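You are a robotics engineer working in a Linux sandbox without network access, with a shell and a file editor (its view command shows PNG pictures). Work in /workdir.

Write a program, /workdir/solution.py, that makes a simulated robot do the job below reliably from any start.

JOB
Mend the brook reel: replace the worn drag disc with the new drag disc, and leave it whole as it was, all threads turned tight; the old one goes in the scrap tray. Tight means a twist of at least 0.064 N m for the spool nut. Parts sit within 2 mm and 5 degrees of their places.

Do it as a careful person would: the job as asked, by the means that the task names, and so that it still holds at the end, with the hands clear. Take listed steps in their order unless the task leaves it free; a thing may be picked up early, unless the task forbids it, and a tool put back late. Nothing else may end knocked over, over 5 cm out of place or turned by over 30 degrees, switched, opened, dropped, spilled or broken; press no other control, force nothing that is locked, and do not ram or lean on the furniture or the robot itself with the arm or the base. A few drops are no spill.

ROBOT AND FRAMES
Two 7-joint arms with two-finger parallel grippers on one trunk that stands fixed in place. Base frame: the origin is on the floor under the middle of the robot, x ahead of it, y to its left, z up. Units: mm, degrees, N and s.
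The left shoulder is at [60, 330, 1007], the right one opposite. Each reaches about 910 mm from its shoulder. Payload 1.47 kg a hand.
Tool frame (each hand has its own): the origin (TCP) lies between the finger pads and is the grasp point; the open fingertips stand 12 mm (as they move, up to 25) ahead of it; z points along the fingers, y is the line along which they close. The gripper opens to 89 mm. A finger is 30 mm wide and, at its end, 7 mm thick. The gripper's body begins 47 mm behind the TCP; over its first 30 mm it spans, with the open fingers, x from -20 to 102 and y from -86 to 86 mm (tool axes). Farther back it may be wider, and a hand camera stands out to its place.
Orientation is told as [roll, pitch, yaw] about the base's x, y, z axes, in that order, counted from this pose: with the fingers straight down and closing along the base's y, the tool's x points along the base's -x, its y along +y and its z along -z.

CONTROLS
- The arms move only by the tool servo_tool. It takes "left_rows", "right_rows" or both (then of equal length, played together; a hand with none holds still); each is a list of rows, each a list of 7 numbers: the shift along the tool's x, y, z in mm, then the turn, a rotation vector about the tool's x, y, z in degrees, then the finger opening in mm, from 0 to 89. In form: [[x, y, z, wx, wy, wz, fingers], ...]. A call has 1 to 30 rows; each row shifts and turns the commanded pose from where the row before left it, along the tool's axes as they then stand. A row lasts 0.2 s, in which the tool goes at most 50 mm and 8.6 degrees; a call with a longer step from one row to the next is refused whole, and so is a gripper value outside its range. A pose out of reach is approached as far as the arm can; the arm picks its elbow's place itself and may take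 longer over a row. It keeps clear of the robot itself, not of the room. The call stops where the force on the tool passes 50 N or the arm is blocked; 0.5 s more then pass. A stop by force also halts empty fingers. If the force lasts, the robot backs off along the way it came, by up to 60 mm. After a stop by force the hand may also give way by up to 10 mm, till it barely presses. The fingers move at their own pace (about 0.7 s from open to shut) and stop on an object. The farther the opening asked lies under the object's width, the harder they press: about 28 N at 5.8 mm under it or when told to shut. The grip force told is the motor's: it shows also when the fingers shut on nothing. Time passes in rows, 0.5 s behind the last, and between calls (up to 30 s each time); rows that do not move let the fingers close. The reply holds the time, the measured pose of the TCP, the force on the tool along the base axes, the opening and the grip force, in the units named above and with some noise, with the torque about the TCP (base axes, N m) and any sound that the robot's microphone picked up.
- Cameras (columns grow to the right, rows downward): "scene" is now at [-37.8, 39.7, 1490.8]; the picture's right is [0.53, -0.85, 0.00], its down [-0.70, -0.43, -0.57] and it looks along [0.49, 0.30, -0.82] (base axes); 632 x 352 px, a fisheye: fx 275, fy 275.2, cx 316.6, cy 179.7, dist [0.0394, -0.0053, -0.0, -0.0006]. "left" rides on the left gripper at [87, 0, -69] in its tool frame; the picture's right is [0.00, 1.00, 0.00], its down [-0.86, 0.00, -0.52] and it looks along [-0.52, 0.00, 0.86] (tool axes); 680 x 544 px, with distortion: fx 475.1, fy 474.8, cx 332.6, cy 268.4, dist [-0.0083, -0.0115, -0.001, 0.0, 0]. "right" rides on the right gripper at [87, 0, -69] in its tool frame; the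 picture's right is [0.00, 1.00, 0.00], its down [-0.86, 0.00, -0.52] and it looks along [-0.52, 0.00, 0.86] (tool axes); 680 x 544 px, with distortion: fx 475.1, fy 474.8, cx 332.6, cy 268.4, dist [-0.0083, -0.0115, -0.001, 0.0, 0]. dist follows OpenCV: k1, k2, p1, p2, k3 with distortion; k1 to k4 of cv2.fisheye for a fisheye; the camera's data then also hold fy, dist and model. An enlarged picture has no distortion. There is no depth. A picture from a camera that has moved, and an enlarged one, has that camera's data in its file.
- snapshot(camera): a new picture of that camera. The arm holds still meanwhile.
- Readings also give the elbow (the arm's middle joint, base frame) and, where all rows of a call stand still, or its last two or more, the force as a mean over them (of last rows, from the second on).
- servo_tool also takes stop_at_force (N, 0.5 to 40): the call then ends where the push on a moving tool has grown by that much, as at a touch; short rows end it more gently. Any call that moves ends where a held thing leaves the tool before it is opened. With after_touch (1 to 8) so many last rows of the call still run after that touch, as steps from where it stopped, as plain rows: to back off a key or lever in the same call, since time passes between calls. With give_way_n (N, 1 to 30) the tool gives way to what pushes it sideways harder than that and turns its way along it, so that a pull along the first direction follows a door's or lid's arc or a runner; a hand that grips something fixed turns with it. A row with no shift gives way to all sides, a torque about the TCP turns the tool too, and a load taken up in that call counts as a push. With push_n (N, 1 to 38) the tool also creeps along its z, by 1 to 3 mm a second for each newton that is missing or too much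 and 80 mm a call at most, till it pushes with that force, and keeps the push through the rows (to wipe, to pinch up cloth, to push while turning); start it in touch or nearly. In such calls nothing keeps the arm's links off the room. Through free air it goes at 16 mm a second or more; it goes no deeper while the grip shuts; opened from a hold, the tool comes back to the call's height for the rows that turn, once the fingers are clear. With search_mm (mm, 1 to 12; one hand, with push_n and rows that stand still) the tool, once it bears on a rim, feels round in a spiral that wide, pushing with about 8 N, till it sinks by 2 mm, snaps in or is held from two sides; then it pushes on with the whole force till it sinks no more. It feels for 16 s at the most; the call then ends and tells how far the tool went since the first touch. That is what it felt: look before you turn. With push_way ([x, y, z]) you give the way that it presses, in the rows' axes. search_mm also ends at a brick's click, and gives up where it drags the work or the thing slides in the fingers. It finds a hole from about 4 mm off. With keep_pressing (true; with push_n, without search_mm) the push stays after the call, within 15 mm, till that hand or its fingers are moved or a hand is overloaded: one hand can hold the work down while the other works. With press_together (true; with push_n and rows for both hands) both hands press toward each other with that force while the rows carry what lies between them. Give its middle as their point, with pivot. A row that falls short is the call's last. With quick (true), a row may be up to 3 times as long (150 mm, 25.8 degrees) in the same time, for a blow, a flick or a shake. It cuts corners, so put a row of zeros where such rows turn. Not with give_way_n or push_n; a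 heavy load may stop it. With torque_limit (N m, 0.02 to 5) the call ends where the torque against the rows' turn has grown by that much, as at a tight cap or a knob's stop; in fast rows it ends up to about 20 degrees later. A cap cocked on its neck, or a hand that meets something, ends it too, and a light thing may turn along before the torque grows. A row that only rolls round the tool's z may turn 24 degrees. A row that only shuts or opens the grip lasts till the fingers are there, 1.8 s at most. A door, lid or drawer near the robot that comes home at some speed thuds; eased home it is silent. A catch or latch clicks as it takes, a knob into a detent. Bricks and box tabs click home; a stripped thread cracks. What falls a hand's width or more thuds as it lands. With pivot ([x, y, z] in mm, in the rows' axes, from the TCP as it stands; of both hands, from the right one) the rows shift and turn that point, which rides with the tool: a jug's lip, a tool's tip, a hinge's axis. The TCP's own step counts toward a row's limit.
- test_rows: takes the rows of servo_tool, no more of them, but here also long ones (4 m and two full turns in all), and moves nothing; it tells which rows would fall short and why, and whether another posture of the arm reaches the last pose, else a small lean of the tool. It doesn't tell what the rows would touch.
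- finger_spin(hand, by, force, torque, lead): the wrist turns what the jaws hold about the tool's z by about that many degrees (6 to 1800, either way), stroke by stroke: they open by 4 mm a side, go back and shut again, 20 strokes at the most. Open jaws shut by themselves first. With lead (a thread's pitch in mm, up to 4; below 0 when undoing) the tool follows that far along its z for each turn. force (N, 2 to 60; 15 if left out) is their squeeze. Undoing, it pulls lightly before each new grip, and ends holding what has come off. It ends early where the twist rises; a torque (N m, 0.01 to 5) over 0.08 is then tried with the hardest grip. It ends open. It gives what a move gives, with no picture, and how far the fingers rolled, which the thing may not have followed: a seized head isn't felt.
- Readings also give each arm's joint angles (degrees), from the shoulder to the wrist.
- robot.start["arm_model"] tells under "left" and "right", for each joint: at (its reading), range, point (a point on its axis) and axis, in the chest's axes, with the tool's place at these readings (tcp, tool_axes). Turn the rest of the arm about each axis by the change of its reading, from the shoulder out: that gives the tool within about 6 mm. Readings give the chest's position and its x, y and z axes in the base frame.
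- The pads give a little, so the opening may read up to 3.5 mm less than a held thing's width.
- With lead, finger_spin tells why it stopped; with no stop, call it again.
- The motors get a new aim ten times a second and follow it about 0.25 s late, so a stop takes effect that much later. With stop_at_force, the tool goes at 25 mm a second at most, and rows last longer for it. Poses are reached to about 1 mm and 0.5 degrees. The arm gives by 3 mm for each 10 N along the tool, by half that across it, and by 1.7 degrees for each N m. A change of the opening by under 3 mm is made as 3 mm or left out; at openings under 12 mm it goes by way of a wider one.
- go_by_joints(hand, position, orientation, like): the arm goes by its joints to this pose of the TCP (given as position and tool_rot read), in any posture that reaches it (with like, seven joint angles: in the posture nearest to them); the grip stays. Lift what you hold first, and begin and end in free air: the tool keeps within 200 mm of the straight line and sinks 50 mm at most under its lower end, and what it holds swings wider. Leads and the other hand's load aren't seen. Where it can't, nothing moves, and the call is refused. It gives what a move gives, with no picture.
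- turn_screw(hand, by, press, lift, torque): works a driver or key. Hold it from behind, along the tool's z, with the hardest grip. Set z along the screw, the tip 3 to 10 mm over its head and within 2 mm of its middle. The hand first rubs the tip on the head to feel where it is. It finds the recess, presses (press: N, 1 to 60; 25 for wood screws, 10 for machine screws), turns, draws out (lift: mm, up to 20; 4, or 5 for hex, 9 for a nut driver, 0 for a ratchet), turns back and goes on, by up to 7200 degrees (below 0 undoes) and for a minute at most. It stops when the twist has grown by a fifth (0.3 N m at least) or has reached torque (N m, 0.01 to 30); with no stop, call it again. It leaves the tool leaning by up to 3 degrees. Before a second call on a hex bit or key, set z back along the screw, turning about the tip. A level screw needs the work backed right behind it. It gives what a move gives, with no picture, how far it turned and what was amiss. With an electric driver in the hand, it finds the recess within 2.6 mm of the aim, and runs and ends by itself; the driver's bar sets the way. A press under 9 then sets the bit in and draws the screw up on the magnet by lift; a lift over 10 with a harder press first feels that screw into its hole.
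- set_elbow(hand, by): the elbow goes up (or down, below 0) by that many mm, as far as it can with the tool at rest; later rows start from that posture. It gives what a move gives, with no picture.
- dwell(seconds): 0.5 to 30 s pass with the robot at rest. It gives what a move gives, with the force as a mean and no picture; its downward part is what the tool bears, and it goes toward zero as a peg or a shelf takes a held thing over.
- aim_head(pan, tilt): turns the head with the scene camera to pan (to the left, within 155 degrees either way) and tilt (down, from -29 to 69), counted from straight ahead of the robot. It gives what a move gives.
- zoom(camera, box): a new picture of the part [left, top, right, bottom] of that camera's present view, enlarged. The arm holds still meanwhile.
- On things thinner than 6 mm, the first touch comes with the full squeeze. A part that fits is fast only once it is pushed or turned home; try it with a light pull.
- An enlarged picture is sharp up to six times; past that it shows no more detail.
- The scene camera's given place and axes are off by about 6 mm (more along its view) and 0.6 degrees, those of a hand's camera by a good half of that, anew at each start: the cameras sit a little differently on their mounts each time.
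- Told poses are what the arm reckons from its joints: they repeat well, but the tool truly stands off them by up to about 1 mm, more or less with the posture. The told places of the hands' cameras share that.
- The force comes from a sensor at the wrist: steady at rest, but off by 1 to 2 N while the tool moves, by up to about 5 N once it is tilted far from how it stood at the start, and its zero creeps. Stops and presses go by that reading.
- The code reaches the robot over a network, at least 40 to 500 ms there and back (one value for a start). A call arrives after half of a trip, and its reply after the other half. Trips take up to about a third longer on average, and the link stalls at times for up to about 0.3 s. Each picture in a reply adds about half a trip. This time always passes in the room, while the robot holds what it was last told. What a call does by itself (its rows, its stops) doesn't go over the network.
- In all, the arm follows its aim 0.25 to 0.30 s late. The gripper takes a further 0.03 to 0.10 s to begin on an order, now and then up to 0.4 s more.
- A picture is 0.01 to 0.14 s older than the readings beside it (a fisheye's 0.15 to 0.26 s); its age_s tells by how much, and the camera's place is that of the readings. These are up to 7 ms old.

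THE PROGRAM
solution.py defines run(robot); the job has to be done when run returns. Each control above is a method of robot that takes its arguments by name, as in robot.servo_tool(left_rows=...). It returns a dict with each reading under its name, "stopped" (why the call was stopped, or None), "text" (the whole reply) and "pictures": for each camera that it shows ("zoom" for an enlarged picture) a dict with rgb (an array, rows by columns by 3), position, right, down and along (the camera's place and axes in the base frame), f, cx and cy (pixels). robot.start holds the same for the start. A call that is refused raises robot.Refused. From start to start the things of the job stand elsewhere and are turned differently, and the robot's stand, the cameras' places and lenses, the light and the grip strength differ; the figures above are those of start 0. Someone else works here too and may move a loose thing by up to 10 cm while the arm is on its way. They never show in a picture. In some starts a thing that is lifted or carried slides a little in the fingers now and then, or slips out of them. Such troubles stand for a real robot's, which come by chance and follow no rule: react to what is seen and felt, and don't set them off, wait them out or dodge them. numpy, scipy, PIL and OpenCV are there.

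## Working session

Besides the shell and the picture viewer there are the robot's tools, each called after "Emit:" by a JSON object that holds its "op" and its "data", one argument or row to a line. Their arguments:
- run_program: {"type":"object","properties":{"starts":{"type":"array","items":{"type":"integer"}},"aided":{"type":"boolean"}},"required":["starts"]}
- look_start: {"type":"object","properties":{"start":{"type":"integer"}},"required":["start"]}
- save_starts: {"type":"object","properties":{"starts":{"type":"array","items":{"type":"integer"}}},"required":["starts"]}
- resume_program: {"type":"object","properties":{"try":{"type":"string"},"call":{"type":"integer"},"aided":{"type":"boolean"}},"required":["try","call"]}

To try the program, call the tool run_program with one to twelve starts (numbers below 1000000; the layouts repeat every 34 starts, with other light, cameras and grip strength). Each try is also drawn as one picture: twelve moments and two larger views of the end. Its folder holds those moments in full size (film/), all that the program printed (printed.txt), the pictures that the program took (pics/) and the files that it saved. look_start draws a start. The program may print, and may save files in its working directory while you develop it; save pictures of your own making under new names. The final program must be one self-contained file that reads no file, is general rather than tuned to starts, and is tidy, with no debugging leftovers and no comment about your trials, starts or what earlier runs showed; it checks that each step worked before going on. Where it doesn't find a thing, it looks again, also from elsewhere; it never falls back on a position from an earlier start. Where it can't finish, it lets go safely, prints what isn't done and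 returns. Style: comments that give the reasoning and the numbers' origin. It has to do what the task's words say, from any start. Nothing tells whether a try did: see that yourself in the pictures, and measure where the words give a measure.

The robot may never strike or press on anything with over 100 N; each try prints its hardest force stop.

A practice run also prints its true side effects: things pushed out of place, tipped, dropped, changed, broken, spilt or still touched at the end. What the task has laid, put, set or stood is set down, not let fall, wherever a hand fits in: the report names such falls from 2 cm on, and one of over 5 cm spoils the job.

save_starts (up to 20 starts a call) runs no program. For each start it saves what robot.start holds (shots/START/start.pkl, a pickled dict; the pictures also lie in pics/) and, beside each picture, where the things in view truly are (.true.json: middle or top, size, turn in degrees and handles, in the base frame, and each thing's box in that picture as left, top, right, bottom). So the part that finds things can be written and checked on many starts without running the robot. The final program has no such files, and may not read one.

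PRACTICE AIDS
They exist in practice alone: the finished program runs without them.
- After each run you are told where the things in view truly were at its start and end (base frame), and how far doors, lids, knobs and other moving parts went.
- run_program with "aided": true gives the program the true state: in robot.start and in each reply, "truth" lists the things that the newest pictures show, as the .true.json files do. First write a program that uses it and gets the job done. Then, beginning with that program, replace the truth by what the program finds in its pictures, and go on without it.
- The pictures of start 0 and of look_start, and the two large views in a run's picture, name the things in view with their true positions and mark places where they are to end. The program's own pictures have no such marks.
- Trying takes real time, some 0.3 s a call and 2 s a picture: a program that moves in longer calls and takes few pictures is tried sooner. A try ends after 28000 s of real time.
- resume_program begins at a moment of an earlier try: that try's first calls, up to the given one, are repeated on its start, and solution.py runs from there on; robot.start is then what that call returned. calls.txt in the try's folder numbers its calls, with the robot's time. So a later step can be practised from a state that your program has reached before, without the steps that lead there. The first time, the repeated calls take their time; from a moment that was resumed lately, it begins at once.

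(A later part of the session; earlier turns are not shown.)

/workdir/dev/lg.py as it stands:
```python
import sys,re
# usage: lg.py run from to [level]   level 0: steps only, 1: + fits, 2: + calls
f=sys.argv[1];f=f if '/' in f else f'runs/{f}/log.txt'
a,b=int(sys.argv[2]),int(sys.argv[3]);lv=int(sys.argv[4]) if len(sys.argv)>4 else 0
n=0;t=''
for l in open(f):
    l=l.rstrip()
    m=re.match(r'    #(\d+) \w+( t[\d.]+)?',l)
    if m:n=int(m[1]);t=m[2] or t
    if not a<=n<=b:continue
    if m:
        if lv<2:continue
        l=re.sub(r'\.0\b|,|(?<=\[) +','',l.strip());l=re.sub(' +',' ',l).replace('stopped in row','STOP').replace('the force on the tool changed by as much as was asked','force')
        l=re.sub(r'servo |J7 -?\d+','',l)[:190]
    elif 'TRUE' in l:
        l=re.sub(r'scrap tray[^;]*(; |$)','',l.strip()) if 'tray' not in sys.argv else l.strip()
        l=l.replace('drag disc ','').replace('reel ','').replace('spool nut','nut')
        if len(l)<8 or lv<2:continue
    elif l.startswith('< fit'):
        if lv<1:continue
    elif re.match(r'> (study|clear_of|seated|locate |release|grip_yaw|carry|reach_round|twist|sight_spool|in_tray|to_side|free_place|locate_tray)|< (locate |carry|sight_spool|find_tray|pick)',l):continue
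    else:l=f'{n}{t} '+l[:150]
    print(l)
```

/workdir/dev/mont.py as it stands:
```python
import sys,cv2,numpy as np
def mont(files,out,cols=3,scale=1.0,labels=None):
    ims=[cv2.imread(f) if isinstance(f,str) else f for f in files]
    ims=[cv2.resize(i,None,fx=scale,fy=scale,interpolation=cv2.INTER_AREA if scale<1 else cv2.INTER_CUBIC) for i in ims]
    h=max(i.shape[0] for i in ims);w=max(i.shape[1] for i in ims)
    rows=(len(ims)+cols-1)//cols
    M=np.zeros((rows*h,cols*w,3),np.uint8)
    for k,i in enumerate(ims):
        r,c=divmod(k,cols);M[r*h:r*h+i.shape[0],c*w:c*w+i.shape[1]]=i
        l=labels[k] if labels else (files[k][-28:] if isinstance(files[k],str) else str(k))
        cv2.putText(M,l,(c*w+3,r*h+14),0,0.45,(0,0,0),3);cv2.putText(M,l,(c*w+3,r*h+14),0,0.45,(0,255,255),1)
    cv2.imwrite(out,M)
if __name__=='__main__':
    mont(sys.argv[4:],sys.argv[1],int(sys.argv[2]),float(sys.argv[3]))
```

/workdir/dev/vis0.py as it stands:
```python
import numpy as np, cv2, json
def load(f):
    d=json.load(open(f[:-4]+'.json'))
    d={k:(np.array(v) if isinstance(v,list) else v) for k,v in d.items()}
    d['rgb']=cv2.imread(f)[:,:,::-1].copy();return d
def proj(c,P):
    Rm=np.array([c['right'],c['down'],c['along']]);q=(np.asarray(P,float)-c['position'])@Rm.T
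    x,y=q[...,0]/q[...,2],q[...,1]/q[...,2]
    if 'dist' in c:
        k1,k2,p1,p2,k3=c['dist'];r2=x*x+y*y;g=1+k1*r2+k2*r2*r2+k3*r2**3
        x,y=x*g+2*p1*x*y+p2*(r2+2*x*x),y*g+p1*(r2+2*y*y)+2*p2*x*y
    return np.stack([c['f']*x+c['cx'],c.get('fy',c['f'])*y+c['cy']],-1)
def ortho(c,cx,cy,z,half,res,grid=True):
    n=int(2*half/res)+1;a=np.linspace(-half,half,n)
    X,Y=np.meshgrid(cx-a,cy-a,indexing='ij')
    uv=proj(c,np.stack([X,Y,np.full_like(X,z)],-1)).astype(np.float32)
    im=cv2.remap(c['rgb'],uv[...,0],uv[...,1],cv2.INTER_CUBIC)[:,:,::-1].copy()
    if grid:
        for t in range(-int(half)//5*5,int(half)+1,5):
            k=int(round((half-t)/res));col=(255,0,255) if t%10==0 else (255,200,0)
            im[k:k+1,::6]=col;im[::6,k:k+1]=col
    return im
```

```bash
cd /workdir; python3 dev/sum.py 023 | sed 's/the \([a-z ]*\) is not in the fingers//g; s/\[[0-9]* [a-z_]* Mishap(..)\]//g' | cut -c1-420; grep -n "^> \(set_right\|tip_over\|to_mat\|search\)\|^< \(search\|locate \)\|^!" runs/023_start33/log.txt | cut -c1-120 | sed -n 1,45p
```

```text
9 [148 DROP worn drag disc] ->710 45 746 -90 0 [163 DROP worn drag disc] ->710 45 746 -91 0 [179 DROP worn drag disc] ->710 45 746 -91 0 h5 h6 h5 sp-129/-90 tw331:6 8 10 10 9 6 7 10 8 g17.1 END 709 46 759 -130 0 | 716 45 754 -91 0
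20 h5 h0 [207 DROP spool] ->692 -162 748 -140 0 h2 [226 check_grasp Mishap('the spool sits askew in the fingers')]->688 -142 785 -125 10 h5 h6 sp-128/-90 tw345:5 10 8 8 10 10 12 8 7 g20.7 END 709 -54 759 -130 0 | 716 -55 754 -91 0
24 [104 DROP spool nut] ->689 99 774 83 91 h5 h5 h8 sp-128/-89 tw387:3 9 10 11 16 g25.7 END 711 95 759 -129 0 | 717 95 754 -91 0
25 [179 DROP worn drag disc] ->630 -7 734 -83 0 h5 h0 [245 DROP spool] ->614 -107 748 -134 0 h6 h0 [305 DROP spool nut] ->635 -57 739 95 0 h6 sp-127/-90 tw379:8 11 10 15 g25.1 END 710 -55 759 -131 0 | 717 -55 754 -91 0
26 h5 h6 h1 [236 DROP spool nut] ->581 145 739 128 0 [256 DROP spool nut] ->584 167 739 127 0 h6 sp-129/-90 tw331:7 9 11 11 14 g23.0 END 710 146 759 -129 0 | 717 145 754 -91 0
27 h5 h6 h0 [222 DROP spool nut] ->635 145 739 88 0 h0 [256 DROP spool nut] ->597 156 739 87 0 h5 sp-126/-90 tw332:7 5 10 9 10 14 g24.5 END 710 146 759 -126 0 | 717 145 754 -91 0
28 [111 DROP spool nut] ->567 -71 738 -75 90 [147 DROP spool nut] ->578 -89 738 -76 90 [199 DROP spool] ->710 -55 759 -128 0 h5 h5 h5 sp-129/-90 tw412:0 -1 0 -1 -1 -1 -1 0 -1 g26.3 tw419:12 8 12 16 g25.8 END 710 -54 759 -132 0 | 716 -55 754 -91 0
29 [54 DROP new drag disc] ->705 -132 734 -15 0 [69 DROP new drag disc] ->705 -133 734 -15 0 [85 DROP new drag disc] ->705 -133 734 -15 0 h4 h5 h5 sp-128/-89 tw356:6 9 11 11 15 g25.3 END 710 45 759 -130 0 | 716 45 754 -91 0
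30 [309 DROP worn drag disc] ->611 93 738 114 180 h5 h5 h0 [401 DROP spool nut] ->636 -55 739 102 0 h0 [437 DROP spool nut] ->626 -49 739 -106 180 h6 sp-128/-90 tw595:10 11 16 g25.0 END 710 -55 759 -138 0 | 716 -55 754 -91 0
31 h5 h0 [217 DROP spool] ->618 104 748 -125 0 h5 h7 sp-127/-90 tw318:9 10 12 11 16 g25.0 END 711 45 759 -128 0 | 717 45 754 -91 0
32 h1 [204 DROP new drag disc] ->685 22 734 134 0 h0 [224 DROP new drag disc] ->685 22 734 130 0 [238 reach_round Mishap('the fingers met something over the new drag disc]->685 22 734 130 0 h1 [252 DROP new drag disc] ->706 83 754 167 90 h4 h5 h12 sp-128/-90 tw613:7 9 10 13 g25.3 END 711 95 759 -129 0 | 717 95 754 -92 0
33 [143 DROP spool] ->730 -78 749 134 160 [187 DROP spool] ->609 -218 743 -178 166 [343 reach_round Mishap('the right arm does not reach its aim')] [495 reach_round Mishap('the right arm does not reach its aim')] [796 locate Stuck('the spool was not found')] END 615 -215 760 46 77 | 716 -155 754 -91 0
290:< locate  = P(604.8 -103.7 738.6 y-0.0 t0.0)
311:< locate  = P(710.4 -155.1 784.6 y-0.0 t0.0)
313:> to_mat nut P(710.4 -155.1 784.6 y-0.0 t0.0) right right
467:< locate  = P(635.8 -155.5 748.6 y-0.0 t0.0)
520:< locate  = P(709.8 -154.8 766.6 y-130.7 t0.0)
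522:> to_mat spool P(709.8 -154.8 766.6 y-130.7 t0.0) right right
539:! DROP spool
544:! carry Mishap('the spool is not in the fingers')
545:! put_down Mishap('the spool is not in the fingers')
546:! to_mat Mishap('the spool is not in the fingers')
547:! to_side Mishap('the spool is not in the fingers')
602:> search right spool [704.8 -93.4 755.6]
609:< search  = [0.53 P(736.5 -79.4 739.0 y140.1 t168.8)]
610:< locate  = P(736.5 -79.4 739.0 y140.1 t168.8)
611:> set_right spool P(736.5 -79.4 739.0 y140.1 t168.8) right
668:> search right spool [ 606.  -215.1  742.4]
675:< search  = [0.54 P(605.9 -216.0 739.0 y-179.2 t168.6)]
676:< locate  = P(605.9 -216.0 739.0 y-179.2 t168.6)
677:> set_right spool P(605.9 -216.0 739.0 y-179.2 t168.6) right
678:> tip_over spool P(605.9 -216.0 739.0 y-179.2 t168.6) right
689:! DROP spool
693:! carry Mishap('the spool is not in the fingers')
694:! put_down Mishap('the spool is not in the fingers')
695:! tip_over Mishap('the spool is not in the fingers')
696:! set_right Mishap('the spool is not in the fingers')
748:> search right spool [ 593.8 -216.   755.6]
755:< search  = [0.52 P(608.2 -217.7 738.8 y-171.5 t168.9)]
756:> search right spool [ 710.  -155.1  730.6]
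763:< search  = [0.00 None]
764:> search right spool [ 757.1 -205.8  790.1]
771:< search  = [0.22 P(793.8 -202.7 761.9 y-2.8 t70.4)]
795:> search right spool [ 797.2 -191.4  760.4]
802:< search  = [0.24 P(809.0 -190.7 762.0 y-3.0 t103.3)]
849:> search right spool [818.  -70.4 760.4]
856:< search  = [0.13 P(817.2 -79.4 775.3 y29.1 t60.1)]
880:> search right spool [ 695.  -484.3  760.4]
887:< search  = [0.00 None]
913:> search left spool [809.1  75.7 760.4]
920:< search  = [0.20 P(791.3 80.5 777.2 y177.1 t91.7)]
921:> search left spool [775.3  73.7 790.1]
928:< search  = [0.20 P(790.0 79.5 774.6 y177.1 t93.1)]
929:> search right spool [630.6  85.6 760.4]
938:< search  = [0.32 P(636.8 68.1 763.2 y-16.6 t66.3)]
964:> search right spool [ 685.1 -102.8  790.1]
972:< search  = [0.00 None]
```

```bash
cd /workdir; grep -n "^> \(set_right\|tip_over\|to_mat\)\|^< \(locate \)\|^!\|search  = .0.[4-9]" runs/023_start33/log.txt | cut -c1-120 | sed -n 24,60p; python3 dev/lg.py 023_start33 182 192 2 | cut -c1-170;  python3 dev/lg.py 023_start33 336 347 2 | cut -c1-170
```

```text
755:< search  = [0.52 P(608.2 -217.7 738.8 y-171.5 t168.9)]
1131:< locate  = P(608.2 -217.7 738.8 y-171.5 t168.9)
1132:> set_right spool P(608.2 -217.7 738.8 y-171.5 t168.9) right
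1133:> tip_over spool P(608.2 -217.7 738.8 y-171.5 t168.9) right
1145:! reach_round Mishap('the right arm does not reach its aim')
1146:! tip_over Mishap('the right arm does not reach its aim')
1147:! set_right Mishap('the right arm does not reach its aim')
1181:< search  = [0.52 P(608.4 -217.7 739.0 y-172.4 t169.1)]
1251:< search  = [0.48 P(607.8 -217.8 739.0 y-173.8 t169.0)]
1557:< locate  = P(608.4 -217.7 739.0 y-172.4 t169.1)
1558:> set_right spool P(608.4 -217.7 739.0 y-172.4 t169.1) right
1559:> tip_over spool P(608.4 -217.7 739.0 y-172.4 t169.1) right
1572:! reach_round Mishap('the right arm does not reach its aim')
1573:! tip_over Mishap('the right arm does not reach its aim')
1574:! set_right Mishap('the right arm does not reach its aim')
1608:< search  = [0.51 P(608.6 -218.0 738.9 y-169.6 t169.3)]
1980:< locate  = P(608.6 -218.0 738.9 y-169.6 t169.3)
1981:> set_right spool P(608.6 -218.0 738.9 y-169.6 t169.3) right
1982:> tip_over spool P(608.6 -218.0 738.9 y-169.6 t169.3) right
2041:< search  = [0.43 P(609.4 -216.2 763.0 y-172.3 t75.2)]
2426:! locate Stuck('the spool was not found')
2427:! bring Stuck('the spool was not found')
#182 t321.3 r n10 [-12.4 -3.4 -0.2 -21.4 63.4 33.1] [594.8 -216.8 817.7] [-0.2 66 -179.5] F[0.4 -0.2 -0.3] T0.02 w70.7/0 
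#183 t323.2 r n2 [-10.9 -0.6 4.2 0.1 -0. -0.1] [593.6 -215.8 807.6] [-0.2 66 -179.5] F[0.2 -0.3 -0.4] T0.03 w70.7/0 
#184 t324.1 r n1 [-0.9 0.3 0.8 0.1 -0. -0.1] [594.3 -216.1 806.1] [0.9 66.1 -178] F[0.7 -0.2 -0.5] T0.02 w70.7/0 
#185 t329 r n21 [-47.4 -0.1 20.9 -0.2 -0.1 0.5] [593.4 -216.5 753.4] [0.3 66 -178.8] F[0.3 -0.3 -0.2] T0.02 w70.7/0.1 
#186 t329.9 r n1 [0.7 -0.2 0.2 -0.1 -0. 0.2] [593.5 -216.3 753.6] [-0.9 65.9 179.7] F[0.3 -0.1 -0.4] T0 w70.7/0.1 
#187 t331.2 r n2 [0. 0. 0. 0. 0. 0.] [593.4 -216.1 753.6] [-0.9 65.9 179.6] F[0.3 -0.1 -0.2] T0.02 w60.2/25.7 
TRUE spool 607 -217 743 171 166
187 t331.2 > put_down right [ 606.5 -216.   730.6] A
187 t331.2 ! DROP spool
#188 t333 r n5 [45.9 -0.3 -20.5 0. 0. 0. ] [593.8 -216.1 804.2] [-0.8 65.8 179.7] F[0.5 -0.3 -0.5] T0.02 w63.4/0 
TRUE spool 609 -218 743 -178 166
#189 t334.3 r n2 [0. 0. 0. 0. 0. 0.] [593.8 -216 804.1] [-0.9 65.9 179.6] F[0.2 -0.4 -0.4] T0.03 w49.3/0.1 
189 t334.3 ! carry Mishap('the spool is not in the fingers')
189 t334.3 ! put_down Mishap('the spool is not in the fingers')
189 t334.3 ! tip_over Mishap('the spool is not in the fingers')
189 t334.3 ! set_right Mishap('the spool is not in the fingers')
#190 t335.4 r n1 [0. 0. 0. 0. 0. 0.] [593.8 -215.9 804] [-0.9 65.9 179.7] F[0.6 -0.2 -0.5] T0.01 w71/0 
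#191 t336.5 r n2 [14.2 -0.1 -6.4 0. 0. 0. ] [593.5 -215.6 819.5] [-1 65.8 179.6] F[0.3 0 -0.3] T-0.02 w71/0.1 
#192 t339.6 r n12 [6.9 11.9 -10.5 82.4 -0.6 -37. ] [596.8 -230.9 830.8] [-0.3 65.5 -89.4] F[0.8 -0.3 -0.2] T0.09 w89/0 
#336 t633.4 r n10 [13.6 80.2 89. -0.1 0. 79.1] [528.9 -274.6 908.2] [0.1 0.3 -104.3] F[1.2 -0.4 -0.4] T-0.01 w70.7/0.1 
#337 t637.5 r n12 [24.7 -2.2 112.3 -38.6 57.6 59.2] [595.8 -219.6 818.8] [0.5 65.7 -170.8] F[1.3 -0.7 -0.5] T0.1 w70.7/0 
#338 t639.4 r n2 [-11.3 -0.1 6. -0.2 0.3 0.3] [596.4 -219.9 806.8] [-0.1 66.2 -171.7] F[1.3 -0.4 -0.6] T0.06 w70.7/0.1 
#339 t644.1 r n22 [-47.9 -0.5 21.6 0.1 -0.2 -0.1] [597.5 -218.2 762.8] [0.2 65.3 -171.8] F[1.4 -0.2 -0.4] T0.04 w70.7/0  ['right hand out of reach approached as far as th
#340 t645 r n1 [-7.7 0.7 2.8 0.4 0.7 -0.1] [597.1 -217.5 760.7] [0.2 65.3 -171.8] F[1.2 -0.4 -0.7] T0.05 w70.7/0.1  ['right hand out of reach approached as far as the arm
#341 t645.9 r n1 [-5.7 1.4 2.1 0.4 0.7 -0.1] [598.1 -216.9 758.6] [0.2 65.2 -171.8] F[1.4 -0.2 -0.8] T0.03 w70.7/0  ['right hand out of reach approached as far as the arm
#342 t646.8 r n1 [-4.1 1.9 0.4 0.4 0.8 -0.1] [597.9 -217.3 757.2] [0.9 65 -171.1] F[1.3 -0.3 -0.8] T0.04 w70.7/0.1  ['right hand out of reach approached as far as the arm
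#343 t647.7 r n1 [-2.8 1.5 0.1 0.5 1. 0.2] [597.6 -217.6 757.9] [0.9 65 -171.1] F[1.4 0 -0.9] T0.01 w70.7/0  ['right hand out of reach approached as far as the arm can: r
343 t647.7 ! reach_round Mishap('the right arm does not reach its aim')
343 t647.7 ! tip_over Mishap('the right arm does not reach its aim')
343 t647.7 ! set_right Mishap('the right arm does not reach its aim')
#344 t649.8 r n7 [55.9 0.4 -26.1 0. 0. 0. ] [597.5 -218.5 819.4] [1 65 -171.4] F[1.2 -0.2 -0.4] T0.02 w70.7/0 
#345 t652.7 r n11 [47. -11.9 -42.7 77.1 0.6 -35.9] [573.3 -223.8 880] [1.7 64.8 -85.6] F[1.9 -0.5 -0.3] T0.23 w89/0.1 
#346 t658.2 r n14 [43.8 -10.2 -45.3 48. -51.6 -74.4] [549.3 -229.1 940.7] [0.1 0.2 -2.2] F[1.3 -0.3 -0.4] T-0.01 w89/0 
#347 snapshot real 980
< fit spool P(721.8 -158.5 755.6 y-0.0 t0.0) = [P(706.1 -163.5 771.2 y-3.7 t0.0) 0.21]
< fit spool P(706.1 -163.5 771.2 y-3.7 t0.0) = [P(706.8 -163.8 771.2 y-2.4 t0.0) 0.19]
< fit spool P(706.1 -163.5 771.2 y26.3 t0.0) = [P(691.7 -168.8 787.1 y27.4 t0.0) 0.23]
< fit spool P(706.1 -163.5 771.2 y56.3 t0.0) = [P(713.6 -161.4 764.2 y58.2 t0.0) 0.17]
< fit spool P(706.1 -163.5 771.2 y86.3 t0.0) = [P(714.7 -160.7 763.9 y91.2 t0.0) 0.20]
< fit spool P(706.1 -163.5 771.2 y116.3 t0.0) = [P(711.9 -161.7 765.0 y118.6 t0.0) 0.16]
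< fit spool P(706.1 -163.5 771.2 y146.3 t0.0) = [P(702.2 -164.7 774.5 y147.7 t0.0) 0.18]
< fit spool P(704.1 -172.2 755.6 y12.0 t0.0) = [P(707.3 -171.6 752.3 y10.8 t0.0) 0.17]
< fit spool P(707.3 -171.6 752.3 y10.8 t0.0) = [P(706.7 -171.8 752.9 y10.8 t0.0) 0.17]
< fit spool P(707.3 -171.6 752.3 y40.8 t0.0) = [P(709.7 -170.9 749.1 y43.8 t0.0) 0.18]
< fit spool P(707.3 -171.6 752.3 y70.8 t0.0) = [P(708.5 -172.2 750.4 y71.9 t0.0) 0.17]
< fit spool P(707.3 -171.6 752.3 y100.8 t0.0) = [P(706.9 -172.2 751.9 y103.2 t0.0) 0.18]
< fit spool P(707.3 -171.6 752.3 y130.8 t0.0) = [P(698.3 -174.6 762.7 y130.2 t0.0) 0.19]
< fit spool P(707.3 -171.6 752.3 y160.8 t0.0) = [P(706.7 -172.6 752.2 y162.6 t0.0) 0.18]
< fit spool P(662.8 -183.4 755.6 y-0.0 t0.0) = [P(661.6 -182.9 756.4 y1.6 t0.0) 0.17]
< fit spool P(661.6 -182.9 756.4 y1.6 t0.0) = [P(662.2 -182.8 755.7 y1.8 t0.0) 0.17]
< fit spool P(661.6 -182.9 756.4 y31.6 t0.0) = [P(666.1 -182.1 750.6 y32.2 t0.0) 0.16]
< fit spool P(661.6 -182.9 756.4 y61.6 t0.0) = [P(658.4 -182.7 760.0 y60.9 t0.0) 0.14]
< fit spool P(661.6 -182.9 756.4 y91.6 t0.0) = [P(656.1 -182.4 762.9 y89.6 t0.0) 0.16]
< fit spool P(661.6 -182.9 756.4 y121.6 t0.0) = [P(659.0 -183.5 759.1 y118.9 t0.0) 0.14]
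< fit spool P(661.6 -182.9 756.4 y151.6 t0.0) = [P(661.3 -183.0 756.3 y150.9 t0.0) 0.16]
347 t658.2 > search right spool [ 608.2 -217.7  738.8]
```

```bash
cd /workdir; python3 dev/lg.py 023_start30 575 603 2 | cut -c1-170; grep -n "^> \(set_right\|tip_over\|to_mat\|to_tray\)\|^< \(locate \)\|^!\|search  = .0.[4-9]" runs/023_start30/log.txt | cut -c1-120 | sed -n 1,22p
```

```text
#575 t921.6 r n4 [0. 0. 0. 0. 0. 90.] [710.4 -55.6 804.7] [-0.2 0 -89.5] F[0.2 -0.2 -0.5] T0.01 w16/24.8 
TRUE new 711 -56 746 144 0; spool 710 -56 760 -136 0; nut 710 -56 777 -70 0; frame 717 -56 755 -90 0
#576 t924.3 r n7 [0. 0. 0. 0. 0. -90.] [710.2 -55.9 805.5] [-0.1 0 0.6] F[-0.2 -0.7 -0.6] T0 w16/24.7 
TRUE new 710 -56 746 145 0; spool 710 -56 759 -136 0; frame 717 -56 754 -89 0
#577 t925.8 r n4 [0. 0. 0. 0. 0. 90.] [710.4 -55.8 805.3] [-0.2 -0.1 -89.4] F[-0.2 -0.4 -0.6] T0.01 w15.7/24.5 
TRUE new 710 -56 746 144 0; nut 710 -56 776 -160 0; frame 717 -56 754 -90 0
#578 t928.5 r n7 [0. 0. 0. 0. 0. -89.9] [709.9 -55.6 805.8] [-0.1 -0.1 0.4] F[-0.2 -0.8 -0.6] T0 w15.7/24.8 
TRUE nut 710 -55 776 -160 0; frame 717 -55 754 -90 0
#579 t929.9 r n4 [0. 0. 0. 0. 0. 90.] [710.1 -55.5 805.7] [0 -0.3 -89.7] F[-0.3 -0.1 -0.7] T0 w15.7/24.7 
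TRUE new 710 -56 746 145 0; nut 710 -56 776 110 0; frame 717 -56 754 -90 0
#580 t933.5 r n7 [0. 0. 0.3 0. 0. -90.2] [709.9 -55.9 805.7] [-0.1 0 0.7] F[1.2 -0.1 1.6] T0 w16/24.1 
TRUE nut 709 -56 776 110 0; frame 716 -56 754 -90 0
#581 t935 r n4 [0. 0. 0. 0. 0. 90.] [709.6 -56.2 805.4] [-0.1 0.1 -89.5] F[-0.7 -0.7 2.5] T0.01 w16/24.8 
TRUE new 710 -55 746 144 0; spool 710 -55 759 -136 0; nut 710 -55 776 19 0; frame 716 -55 754 -90 0
#582 t937.7 r n7 [-0. 0.3 0. 0. 0. -90. ] [710.5 -55 804.9] [-0.2 0 0.7] F[0 -0.2 0.2] T0.02 w16/24.6 
#583 t939.1 r n4 [0. 0. 0. 0. 0. 90.] [709.8 -55.9 804.6] [-0.3 0 -89.5] F[-0.4 -0.1 0.4] T0.01 w16/25.5 
TRUE new 710 -55 746 143 0; spool 710 -55 759 -137 0; nut 710 -55 776 -71 0; frame 716 -55 754 -91 0
#584 t941.8 r n7 [0. 0. 0. 0. 0. -90.] [709.5 -55.4 804.1] [0 0.1 0.5] F[-0.7 -0.2 -0.2] T0.01 w16/24.5 
TRUE new 710 -55 746 144 0; nut 710 -55 776 -70 0
#585 t943.4 r n4 [0. 0. 0. 0. 0. 90.] [709.9 -55.4 804.2] [-0.1 -0.3 -89.4] F[-0.4 0.1 -0.4] T0.02 w16/24.5 
TRUE new 710 -56 746 144 0; spool 710 -56 759 -136 0; nut 710 -55 776 -160 0; frame 716 -55 754 -90 0
#586 t946.2 r n7 [0. 0. -0.4 0. 0. -89.9] [710.1 -55.6 804.8] [-0.2 0.1 0.3] F[0.2 -0.4 -0.5] T0.02 w16/24.6 
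#587 t948.6 r n9 [0. 0. 0. 0. 0. 90.] [709.8 -55.1 804.7] [-0.2 0 -89.5] F[-0.3 -0.7 0.2] T0.01 w16/24.8 
TRUE new 710 -55 746 143 0; spool 710 -55 759 -138 0; nut 710 -55 776 110 0; frame 716 -55 754 -91 0
#588 t951.4 r n7 [0. -0.3 0. 0. 0. -90. ] [709.6 -55.4 804.6] [-0.3 -0.1 0.6] F[0 -0.6 -0.7] T0.01 w15.7/24.3 
TRUE nut 710 -55 776 111 0; frame 716 -55 754 -90 0
#589 t954.6 r n9 [0. 0. 0. 0. 0. 90.] [709.7 -55.6 804.6] [-0.3 0 -89.6] F[0 -0.1 -0.6] T0.02 w15.7/24 
TRUE nut 710 -55 775 21 0
#590 t957.4 r n7 [0. 0. 0. 0. 0. -90.1] [710.3 -55.9 804.5] [-0.3 0 0.5] F[0.3 0 0] T0.02 w15.7/24.4 
TRUE new 710 -56 746 144 0; spool 710 -56 759 -137 0; nut 710 -56 775 21 0; frame 716 -56 754 -90 0
#591 t960 r n9 [0. 0. 0. 0. 0. 90.] [709.7 -56 804.5] [-0.2 0 -87.3] F[0.2 -0.4 -0.4] T-0.03 w15.7/24.5  ['STOP 9 (right hand): the torque grew by the amount asked; the c
TRUE new 710 -55 746 144 0; spool 710 -55 759 -137 0; nut 710 -55 775 -66 0; frame 716 -55 754 -90 0
#592 t962.8 r n7 [0. 0. -0.3 0. 0. -87.8] [709.4 -55.6 805] [0 0.1 0.8] F[0 0 -0.2] T0.01 w15.7/24.7 
TRUE new 709 -55 746 144 0; spool 709 -55 759 -137 0; nut 709 -55 775 -66 0
592 t962.8 > tighten
#593 t963.6 r n1 [0. 0. 0. 0. 0. 6.] [709.3 -54.8 805.1] [0.2 0.1 -4.9] F[0 1.3 -0.3] T0.11 w15.7/24.5 
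TRUE new 710 -55 746 142 0; spool 710 -55 759 -139 0; nut 710 -55 775 -72 0; frame 716 -55 754 -92 0
#594 t964.5 r n1 [0. 0. 0. 0. 0. 6.] [709.3 -54.9 805.2] [0 0 -11] F[-0.2 0.9 -0.3] T0.12 w15.7/24.2 
TRUE nut 710 -55 775 -77 0; frame 716 -55 754 -91 0
#595 t965.3 r n1 [0. 0. 0. 0. 0. 6.] [709.5 -55.1 805.2] [0.3 0.2 -17] F[-0.6 2.3 -0.3] T0.17 w16/25 
TRUE nut 710 -55 775 -80 0; frame 716 -55 754 -92 0
595 t965.3 < tighten  = True
#596 t966.3 r n1 [0. 0. 0. 0. 0. 0.] [709.5 -55.4 805] [-0.2 -0.1 -17] F[0.1 -0.5 -0.1] T0.01 w24.9/0.1 
TRUE new 710 -55 746 143 0; spool 710 -55 759 -138 0; nut 710 -55 775 -78 0; frame 716 -55 754 -91 0
#597 t967.7 r n3 [-0. -0.1 -21.5 0. 0. 0. ] [709.6 -56 826.6] [-0.1 -0.1 -17] F[0 -0.3 -0.1] T0 w24.9/0.1 
#598 t969.4 r n5 [-11.4 -27.4 -46.7 -0.1 0.1 -25.9] [717.4 -84.6 873.2] [0.2 0 8.9] F[-0.2 -0.4 -0.3] T0 w88.8/0 
#599 zoom real 1474
< fit nut P(707.8 -57.2 788.3 y-0.0 t0.0) = [P(705.7 -58.2 791.7 y-0.0 t0.0) 0.70]
< fit nut P(700.6 -60.8 788.3 y-0.0 t0.0) = [P(708.6 -57.1 769.7 y-0.0 t0.0) 0.32]
< fit nut P(696.7 -63.5 788.3 y-0.0 t0.0) = [P(693.2 -66.3 796.4 y-0.0 t0.0) 0.00]
#600 t971.6 r n3 [14.5 58. 0. 0.2 0. -0. ] [694.5 -29.6 874.1] [0.2 -0.1 8.8] F[-0.2 -0.4 -0.5] T0 w88.8/0.1 
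#601 zoom real 1476
< fit nut P(707.2 -55.1 788.3 y-0.0 t0.0) = [P(710.4 -55.5 783.1 y-0.0 t0.0) 1.00]
< fit nut P(697.9 -53.9 788.3 y-0.0 t0.0) = [P(706.4 -55.4 772.4 y-0.0 t0.0) 0.30]
< fit nut P(691.9 -54.2 788.3 y-0.0 t0.0) = [P(693.7 -54.7 784.2 y-0.0 t0.0) 0.00]
< fit nut P(709.5 -56.2 784.1 y-0.0 t0.0) = [P(709.9 -55.9 784.1 y-0.0 t0.0) 0.71]
< fit nut P(709.8 -55.4 784.1 y-0.0 t0.0) = [P(709.8 -55.4 784.1 y-0.0 t0.0) 1.00]
601 t971.6 < study  = P(709.9 -55.6 784.1 y-0.0 t0.0)
601 t971.6 < seated  = True
#602 t972.7 r n1 [-0. 0. -2.9 0. 0. 0. ] [694.6 -29.6 877] [0.2 -0.1 8.8] F[-0.2 -0.4 -0.3] T0 w88.8/0.1 
#603 go_by t975.1 r [460.1 -330.2 997.1] [0.2 0 -24.8] F[-0.1 -0.2 -0.3] T0 w88.8/0 
147:< locate  = P(648.3 -157.6 738.1 y-0.0 t0.0)
168:< locate  = P(710.3 -55.8 784.1 y-0.0 t0.0)
170:> to_mat nut P(710.3 -55.8 784.1 y-0.0 t0.0) right right
319:< locate  = P(637.4 -54.9 748.1 y-0.0 t0.0)
372:< locate  = P(710.1 -56.0 766.1 y-128.4 t0.0)
374:> to_mat spool P(710.1 -56.0 766.1 y-128.4 t0.0) right right
454:< locate  = P(721.1 -157.2 755.1 y-136.8 t0.0)
488:< search  = [0.51 P(709.7 -56.0 749.5 y136.7 t2.6)]
637:< search  = [0.40 P(801.8 376.4 749.8 y-83.9 t119.0)]
715:< search  = [0.40 P(699.4 -420.9 743.4 y-91.2 t73.2)]
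749:< locate  = P(709.7 -56.0 749.5 y136.7 t2.6)
752:> to_tray worn P(709.7 -56.0 749.5 y136.7 t2.6) right
771:! DROP worn drag disc
775:! carry Mishap('the worn drag disc is not in the fingers')
776:! put_down Mishap('the worn drag disc is not in the fingers')
777:! to_tray Mishap('the worn drag disc is not in the fingers')
815:< search  = [0.83 P(610.8 92.7 742.1 y-54.4 t1.9)]
822:< locate  = P(610.8 92.7 742.1 y-54.4 t1.9)
849:< locate  = P(648.1 -157.7 738.1 y-0.0 t0.0)
906:< locate  = P(710.3 -55.6 750.1 y-0.0 t0.0)
961:< locate  = P(721.2 -157.1 755.1 y-136.8 t0.0)
1065:< locate  = P(709.3 -55.3 766.1 y-128.0 t0.0)
```

```bash
cd /workdir; sed -n 455,481p runs/023_start30/log.txt | cut -c1-150; grep -n "spool 7[01][0-9] -5" runs/023_start30/log.txt | sed 's/new [^;]*;//' | awk -F'reel spool' '{print substr($1,1,5), $2}' | cut -c1-70 | tail -42 | head -24
```

```text
> bring worn to_tray in_tray
> locate worn choose_arm
> study right worn P(710.0 -55.7 750.1 y-129.7 t0.0)
    #142 servo t236.5 r n3 [-5.3 42.3  5.5 -0.1  0.1 -8.2] [717.7, -85.7, 834.8] [0.0, -0.1, 8.7] F[-0.3, -0.2, 0.0] T0.01 w88.5/0.0 J7 -171 
    #143 zoom real 382
      TRUE worn drag disc 710 -55 746 -89 0
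< fit worn P(707.7 -42.1 750.1 y-0.0 t0.0) = [P(700.3 -48.5 762.8 y-0.0 t0.0) 0.35]
< fit worn P(728.1 -53.5 750.1 y-0.0 t0.0) = [P(717.0 -58.2 765.3 y-0.0 t0.0) 0.22]
< fit worn P(700.2 -43.0 750.1 y-0.0 t0.0) = [P(708.7 -36.8 737.4 y-0.0 t0.0) 0.27]
    #144 servo t238.3 r n5 [  61.1   16.2 -105.4   -0.     0.1   -0.2] [655.1, -78.6, 941.0] [0.0, -0.2, 8.7] F[-0.2, -0.1, 0.3] T0.01 w88.5/0.1 J7 -1
    #145 snapshot real 385
< fit worn P(861.2 -154.0 738.1 y-0.0 t0.0) = [P(902.6 -163.3 702.5 y-0.0 t0.0) 0.71]
< fit worn P(735.3 -53.4 738.1 y-0.0 t0.0) = [P(710.0 -59.3 775.4 y-0.0 t0.0) 0.48]
< fit worn P(748.3 -37.0 738.1 y-0.0 t0.0) = [P(742.3 -38.1 745.4 y-0.0 t0.0) 0.42]
> study right worn P(710.0 -59.3 775.4 y-0.0 t0.0)
    #146 servo t240.3 r n4 [-61.2 -19.   80.7   0.    0.2   0.1] [717.6, -87.9, 859.0] [0.0, 0.2, 8.7] F[0.1, 0.0, 0.3] T0.02 w88.5/0.0 J7 -171 
    #147 zoom real 389
< fit worn P(711.6 -61.6 775.4 y-0.0 t0.0) = [P(703.9 -65.4 788.1 y-0.0 t0.0) 0.27]
< fit worn P(695.4 -46.9 775.4 y-0.0 t0.0) = [P(703.3 -40.1 758.7 y-0.0 t0.0) 0.29]
< fit worn P(690.6 -52.9 775.4 y-0.0 t0.0) = [P(692.7 -51.6 772.2 y-0.0 t0.0) 0.34]
> study right worn P(742.3 -38.1 745.4 y-0.0 t0.0)
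    #148 servo t241.7 r n2 [ 0.3  6.2 28.6  0.  -0.2 -0.5] [716.4, -82.4, 830.2] [0.0, 0.2, 9.2] F[0.0, -0.2, 0.1] T0.02 w88.5/0.0 J7 -171 
    #149 zoom real 393
< fit worn P(731.8 -53.0 745.4 y-0.0 t0.0) = [P(718.5 -58.6 763.3 y-0.0 t0.0) 0.25]
< fit worn P(730.0 -43.1 745.4 y-0.0 t0.0) = [P(618.1 -97.1 894.8 y-0.0 t0.0) 0.25]
< fit worn P(743.5 -37.7 745.4 y-0.0 t0.0) = [P(728.4 -43.9 763.7 y-0.0 t0.0) 0.23]
> search right worn [710.  -55.7 750.1]
248:   711 -56 759 -129 0; reel frame 717 -56 754 -89 0
250:   711 -56 759 -128 0; spool nut 710 -56 778 -178 0
252:   710 -56 759 -129 0; reel frame 716 -55 754 -89 0
254:   710 -56 759 -128 0; spool nut 710 -56 779 -88 0; reel frame 716
272:   710 -56 759 -129 0; spool nut 711 -56 779 2 0; reel frame 717 -
276:   710 -55 759 -129 0; spool nut 711 -56 779 92 0
390:   710 -55 794 -129 0; reel frame 716 -55 754 -89 0
999:   710 -55 796 -129 0
1005:  709 -55 795 -128 0
1007:  709 -55 759 -128 0
1459:  709 -56 759 -128 0; spool nut 709 -55 779 -78 0
1463:  712 -54 761 -129 3; spool nut 712 -53 781 -168 3; reel frame 71
1465:  712 -54 759 -129 1; spool nut 711 -54 779 -167 1; reel frame 71
1467:  711 -54 760 -137 2; spool nut 712 -53 780 103 2; reel frame 718
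1469:  711 -55 759 -138 0; spool nut 711 -55 779 103 0; reel frame 718
1471:  711 -54 759 -138 0; spool nut 711 -55 779 13 0; reel frame 718 
1473:  711 -56 759 -136 0; spool nut 711 -55 779 14 0; reel frame 718 
1477:  711 -55 759 -136 0; spool nut 711 -55 779 -76 0; reel frame 717
1479:  711 -55 759 -137 0; spool nut 711 -55 778 -166 0; reel frame 71
1484:  710 -55 759 -136 0; spool nut 710 -55 778 104 0; reel frame 717
1486:  711 -55 759 -138 0; spool nut 711 -55 778 14 0; reel frame 717 
1488:  711 -55 759 -137 0; spool nut 711 -55 778 15 0; reel frame 717 
1490:  710 -55 759 -137 0; spool nut 710 -55 778 -75 0; reel frame 716
1498:  710 -55 759 -138 0; spool nut 710 -55 778 105 0; reel frame 716
```

```bash
cd /workdir; ls runs/023_start30/pics | sed -n 1,400p | grep -n "^14[0-9]" | head; sed -n 1425,1472p runs/023_start30/log.txt | cut -c1-175 | sed 's/new drag disc [^;]*;//' | grep -v "^< fit" | tail -32
```

```text
47:143_zoom.json
48:143_zoom.png
49:146_zoom.json
50:146_zoom.png
51:148_zoom.json
52:148_zoom.png
    #534 servo t840.6 r n2 [ 0.3 -0.6 38.8  0.3  0.2  0.2] [605.9, -117.7, 779.0] [0.2, 0.1, 7.6] F[-0.4, -0.6, 0.1] T0.0 w24.9/0.0 J7 -169 
    #535 servo t842.7 r n7 [-0.2  0.8 15.1  0.2 -0.1  0.2] [606.0, -116.6, 764.0] [0.0, 0.0, 7.3] F[-0.1, -0.6, -0.3] T0.0 w24.9/0.1 J7 -169 
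    #536 servo t843.9 r n2 [0. 0. 0. 0. 0. 0.] [606.1, -116.6, 764.1] [0.0, 0.0, 7.3] F[0.1, -0.5, -0.3] T0.0 w16.0/24.7 J7 -169 
    #537 zoom real 1271
> thread_on right 58.20 A
> carry right [709.5 -55.5 788.3] A
    #538 servo t845.7 r n5 [  0.    0.  -52.3   0.    0.    0. ] [605.8, -117.1, 816.1] [0.0, 0.1, 7.3] F[0.2, -0.5, -0.7] T0.0 w16.0/24.7 J7 -169 
      TRUE spool nut 600 -118 791 -71 0
    #539 servo t848.1 r n5 [-112.6   53.1   -0.4   -0.    -0.1    6.8] [714.4, -55.2, 818.1] [-0.1, -0.2, 0.5] F[0.0, -0.6, -0.5] T0.0 w16.0/25.1 J7 -159 
      TRUE spool nut 709 -55 793 -78 0
< carry  = P(713.8 -55.2 804.6 y0.5 t180.0)
> check_grasp right
    #540 zoom real 1279
    #541 servo t849.3 r n1 [ 0.6  0.   8.2 -0.1  0.2  0. ] [713.8, -54.5, 810.5] [-0.1, 0.0, 0.5] F[0.2, -0.1, -0.2] T0.0 w16.0/25.0 J7 -159 
      TRUE spool nut 708 -54 785 -78 0
    #542 servo t850.9 r n1 [-0.  -0.7  1.9  0.   0.   0. ] [714.0, -55.2, 807.7] [-0.1, 0.0, 0.5] F[-0.1, -0.5, -0.4] T0.0 w16.0/24.9 J7 -159 
      TRUE spool nut 708 -55 783 -78 0
    #543 servo t853.7 r n9 [ 0.2 -0.   6.6  0.   0.   0. ] [714.8, -55.4, 804.4] [-0.1, 0.0, 0.4] F[1.0, -0.4, 0.4] T0.0 w16.0/24.8 J7 -159 ['stopped in row 9 (right hand): th
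      TRUE  reel spool 709 -56 759 -128 0; spool nut 709 -55 779 -78 0
    #544 servo t854.5 r n1 [0.  0.  0.5 0.  0.  0. ] [714.5, -55.5, 804.6] [-0.1, -0.2, 0.4] F[2.2, -0.2, -0.1] T-0.01 w16.0/25.2 J7 -159 
> screw_down 
    #545 servo t856.0 r n4 [ 0.  0.  0.  0.  0. 90.] [712.7, -58.1, 805.6] [-0.7, -0.7, -90.0] F[-4.6, -5.2, 4.6] T0.03 w16.0/25.0 J7 -72 
      TRUE  reel spool 712 -54 761 -129 3; spool nut 712 -53 781 -168 3; reel frame 718 -54 755 -91 3
    #546 servo t859.1 r n7 [  1.3   1.2   0.3   0.    0.  -90.5] [712.2, -54.2, 802.9] [-0.3, 0.2, 0.8] F[0.0, -0.5, -0.3] T-0.01 w16.0/24.6 J7 -158 
      TRUE  reel spool 712 -54 759 -129 1; spool nut 711 -54 779 -167 1; reel frame 718 -54 754 -91 1
    #547 servo t860.6 r n4 [ 0.  0.  0.  0.  0. 90.] [711.9, -54.3, 803.7] [-0.1, -0.1, -89.3] F[-0.7, -1.2, -0.3] T0.01 w16.0/25.0 J7 -73 
      TRUE  reel spool 711 -54 760 -137 2; spool nut 712 -53 780 103 2; reel frame 718 -54 755 -92 2
    #548 servo t863.5 r n7 [  0.9  -0.7  -0.7   0.    0.  -89.8] [711.2, -54.9, 804.5] [-0.2, 0.0, 0.7] F[-0.1, -0.3, -0.2] T0.0 w16.0/24.7 J7 -158 
      TRUE  reel spool 711 -55 759 -138 0; spool nut 711 -55 779 103 0; reel frame 718 -55 754 -91 0
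    #549 servo t864.9 r n4 [ 0.  0.  0.  0.  0. 90.] [711.1, -54.7, 804.3] [-0.3, 0.0, -89.5] F[0.2, -0.6, -0.1] T0.0 w16.0/25.1 J7 -72 
      TRUE  reel spool 711 -54 759 -138 0; spool nut 711 -55 779 13 0; reel frame 718 -55 754 -92 0
    #550 servo t867.6 r n7 [  0.5  -0.5  -0.4   0.    0.  -90. ] [710.8, -55.4, 804.8] [-0.3, 0.3, 0.7] F[-0.3, -0.5, -0.4] T0.01 w16.0/24.7 J7 -158 
```

```bash
cd /workdir; python3 dev/lg.py 023_start30 520 536 2 | cut -c1-150 | grep -v "0\.[0-4][0-9]\]$" | head -30; python3 dev/mont.py dev/o.png 2 0.8 runs/023_start30/pics/143_zoom.png runs/023_start30/pics/146_zoom.png
```

```text
#520 t820.9 r n10 [19.2 -1.4 20.1 0. -76.9 -0.5] [610.4 -114.8 785.4] [0.4 -11 -171.8] F[0.1 -0.4 -0.5] T-0.01 w16/25.2 
TRUE nut 597 -117 767 -71 13
#521 t822.8 r n6 [4.2 0.4 20.4 0.4 -0. 0.1] [610.7 -115 763.9] [-0.2 -10.9 -171.7] F[0.3 -0.5 -0.3] T-0.01 w16/25.8 
TRUE nut 598 -117 746 -71 13
#522 t824.6 r n9 [2.3 0.3 12.1 -0.2 -0.1 0.2] [611 -115.9 758.5] [-0.2 -10.9 -171.7] F[0.4 -0.7 -0.1] T-0.01 w16/24.3  ['STOP 6 (right hand): force; t
TRUE nut 598 -117 741 -71 13
#523 t825.6 r n1 [0. 0. 0. 0. 0. 0.] [611 -115.9 758.5] [-0.2 -10.9 -171.7] F[0.4 -0.5 -0.3] T-0.01 w24.9/0 
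TRUE nut 601 -117 739 -71 0
#524 t826.8 r n3 [-4.1 -0.1 -21.1 0. 0. 0. ] [610.3 -116 779.5] [-0.2 -10.9 -171.7] F[0.2 -0.4 -0.3] T-0.01 w24.9/0 
#525 t828.3 r n4 [-7.5 -0.1 -38.9 0. 0. 0. ] [610.7 -116.1 818.8] [-0.2 -10.9 -171.6] F[0.5 -0.4 -0.5] T-0.01 w24.9/0 
#526 t831.3 r n12 [-12.4 7.2 -5.6 -17.2 -0.3 -89.3] [609.2 -130.7 827.2] [-0.6 -10.9 -81] F[-0.1 -0.4 -0.2] T0 w88.8/0 
#527 t834.5 r n13 [-7.8 -11.4 -5.8 -8.9 8.2 -88.4] [607.1 -144.8 834.1] [0 -0.1 7.9] F[0 -0.5 -0.4] T-0.01 w88.8/0.1 
#528 zoom real 1257
< fit nut P(599.8 -118.2 749.4 y-0.0 t0.0) = [P(596.1 -119.9 756.4 y-0.0 t0.0) 0.91]
< fit nut P(592.3 -121.8 749.4 y-0.0 t0.0) = [P(592.2 -121.8 750.0 y-0.0 t0.0) 0.50]
< fit nut P(597.1 -121.5 749.4 y-0.0 t0.0) = [P(596.2 -119.9 756.2 y-0.0 t0.0) 0.84]
#529 t836 r n3 [14.3 57.8 -0.4 0. 0.1 0.3] [584.5 -89.2 834.9] [-0.1 -0.1 7.6] F[0 -0.6 -0.4] T0 w88.8/0.1 
#530 zoom real 1261
< fit nut P(600.1 -117.3 749.4 y-0.0 t0.0) = [P(601.2 -117.3 748.0 y-0.0 t0.0) 1.00]
< fit nut P(589.9 -115.5 749.4 y-0.0 t0.0) = [P(590.5 -115.4 748.7 y-0.0 t0.0) 0.57]
< fit nut P(600.4 -117.9 748.1 y-0.0 t0.0) = [P(600.9 -117.7 748.1 y-0.0 t0.0) 0.73]
< fit nut P(601.1 -117.3 748.1 y-0.0 t0.0) = [P(601.1 -117.3 748.1 y-0.0 t0.0) 1.00]
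530 t836.0 < study  = P(601.0 -117.5 748.1 y-0.0 t0.0)
530 t836.0 > to_spindle nut P(601.0 -117.5 748.1 y-0.0 t0.0) right
530 t836.0 > lies_ready nut P(601.0 -117.5 748.1 y-0.0 t0.0)
530 t836.0 > plan_grip right nut P(601.0 -117.5 748.1 y-0.0 t0.0)
530 t836.0 < plan_grip  = P(601.0 -117.5 763.9 y2.4 t180.0)
530 t836.0 < lies_ready  = True
530 t836.0 > sight_spindle
#531 t838.1 r n5 [-125.3 14.7 -8.1 -0.1 0.1 -1.3] [707.2 -57.5 843.2] [-0.2 0.1 8.7] F[-0.1 -0.4 -0.1] T0 w88.8/0 
```

View /workdir/dev/o.png

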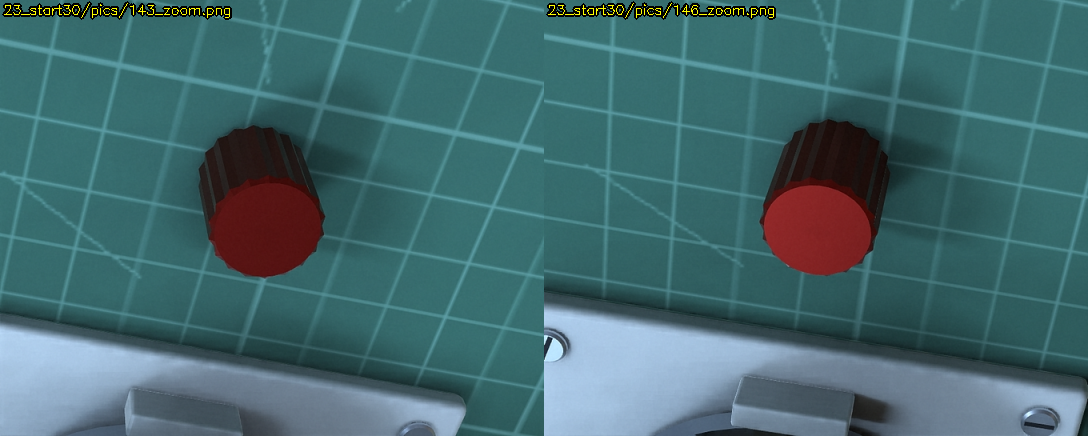

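```bash
cd /workdir; cat dev/V.py | head -60; grep -c "zoom real\|snapshot real" runs/023_start30/log.txt; ls runs/023_start30/pics/*.png | wc -l; grep -n "zoom\|snapshot" runs/023_start30/calls.txt | sed -n 20,34p
```

```text
import sys,glob,json,time,os
sys.path.insert(0,'/workdir/dev')
from vis0 import load
from mont import mont
for _f in sorted(glob.glob('/workdir/src/*.py')): exec(compile(open(_f).read(),_f,'exec'))
np.set_printoptions(precision=2,suppress=True,linewidth=200)
I=Pose(np.eye(3),np.zeros(3))
def bgr(v): return np.clip(v.rgb,0,255).astype(np.uint8)[:,:,::-1].copy()
def dotsat(v,P,im,col=(255,0,255)):
    for u in project(v.picture,v.camera,np.array(P)): cv2.circle(im,(int(u[0]*8),int(u[1]*8)),8,col,-1,cv2.LINE_AA,3)
    return im
def draw(v,part,pose,col=(255,0,255),im=None):
    im=bgr(v) if im is None else im
    r,o=ring_points(part,1.0,pose.inverse().apply(v.camera.t));return dotsat(v,pose.apply(np.c_[r[:,:2]+o*r[:,2:3],0*r[:,0]]),im,col)
import pickle
def drops():
    D=[]
    for f in sorted(glob.glob('/workdir/runs/019*/drop*.pkl')):
        d=pickle.load(open(f,'rb'));d['file']=f.split('/')[-2][9:]+'/'+f[-5]
        d['P']={p.name:p for p in(NUT,SPOOL,NEW,WORN)}[d['part']];m=Pose(*d['mount']);d['views']=[View(p,m) for p in d['pics']];d['ov']=View(d['over'],m)
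        if d['truth']['centre'][2]>700:D.append(d)
    return D
def tile(ims,cols,w=None):
    if w: ims=[cv2.resize(i,(w,w*i.shape[0]//i.shape[1]),interpolation=cv2.INTER_AREA) for i in ims]
    ims=ims+[ims[0]*0]*(-len(ims)%cols)
    cv2.imwrite('/workdir/dev/o.png',np.vstack([np.hstack(ims[i:i+cols]) for i in range(0,len(ims),cols)]))
def label(im,s): cv2.putText(im,s,(5,40),0,1.3,(255,0,255),3);return im
def runpics(run):
    return {int(os.path.basename(f)[:3]):f for f in sorted(glob.glob(f'/workdir/runs/{run}/pics/*.png')) if not os.path.basename(f).startswith('000')}
def remount(run,y):
    fs=runpics(run);z=[k for k in fs if 'zoom' in fs[k] and k<34][-6:];S=[]
    for k in z:
        v=View(load(fs[k]),I)
        for g in spot(v,SPOOL,upright((710,y,766)),15,1):
            p,s=fit([v],SPOOL,upright(g.t,-130),True,True)
            if s>0.5:S.append((v,p))
    return calibrate(S,upright((710,y,766),S[0][1].yaw))
def midpoint(v,z):
    c=v.camera;p=v.picture;d=c.R@np.array([(340-p['cx'])/p['f'],(272-p['cy'])/p['f'],1]);return c.t+d*(z-c.t[2])/d[2]
def drawdrum(v,part,m,a,im=None,col=(255,0,255)):
    im=bgr(v) if im is None else im
    p,_,s=drum_edges(part,m[None],a[None],v.camera.t)
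    for u in project(v.picture,v.camera,p[0][s[0]]): cv2.circle(im,(int(u[0]),int(u[1])),3,col,-1)
    return im
165
168
108:108 190.8 s zoom
117:117 203.5 s zoom
119:119 205.1 s zoom
121:121 206.9 s zoom
123:123 208.9 s zoom
125:125 211.3 s snapshot
130:130 219.2 s zoom
139:139 232.3 s zoom
141:141 234.4 s zoom
143:143 236.6 s zoom
145:145 238.4 s snapshot
147:147 240.4 s zoom
149:149 241.8 s zoom
151:151 243.7 s zoom
153:153 246.5 s zoom
```

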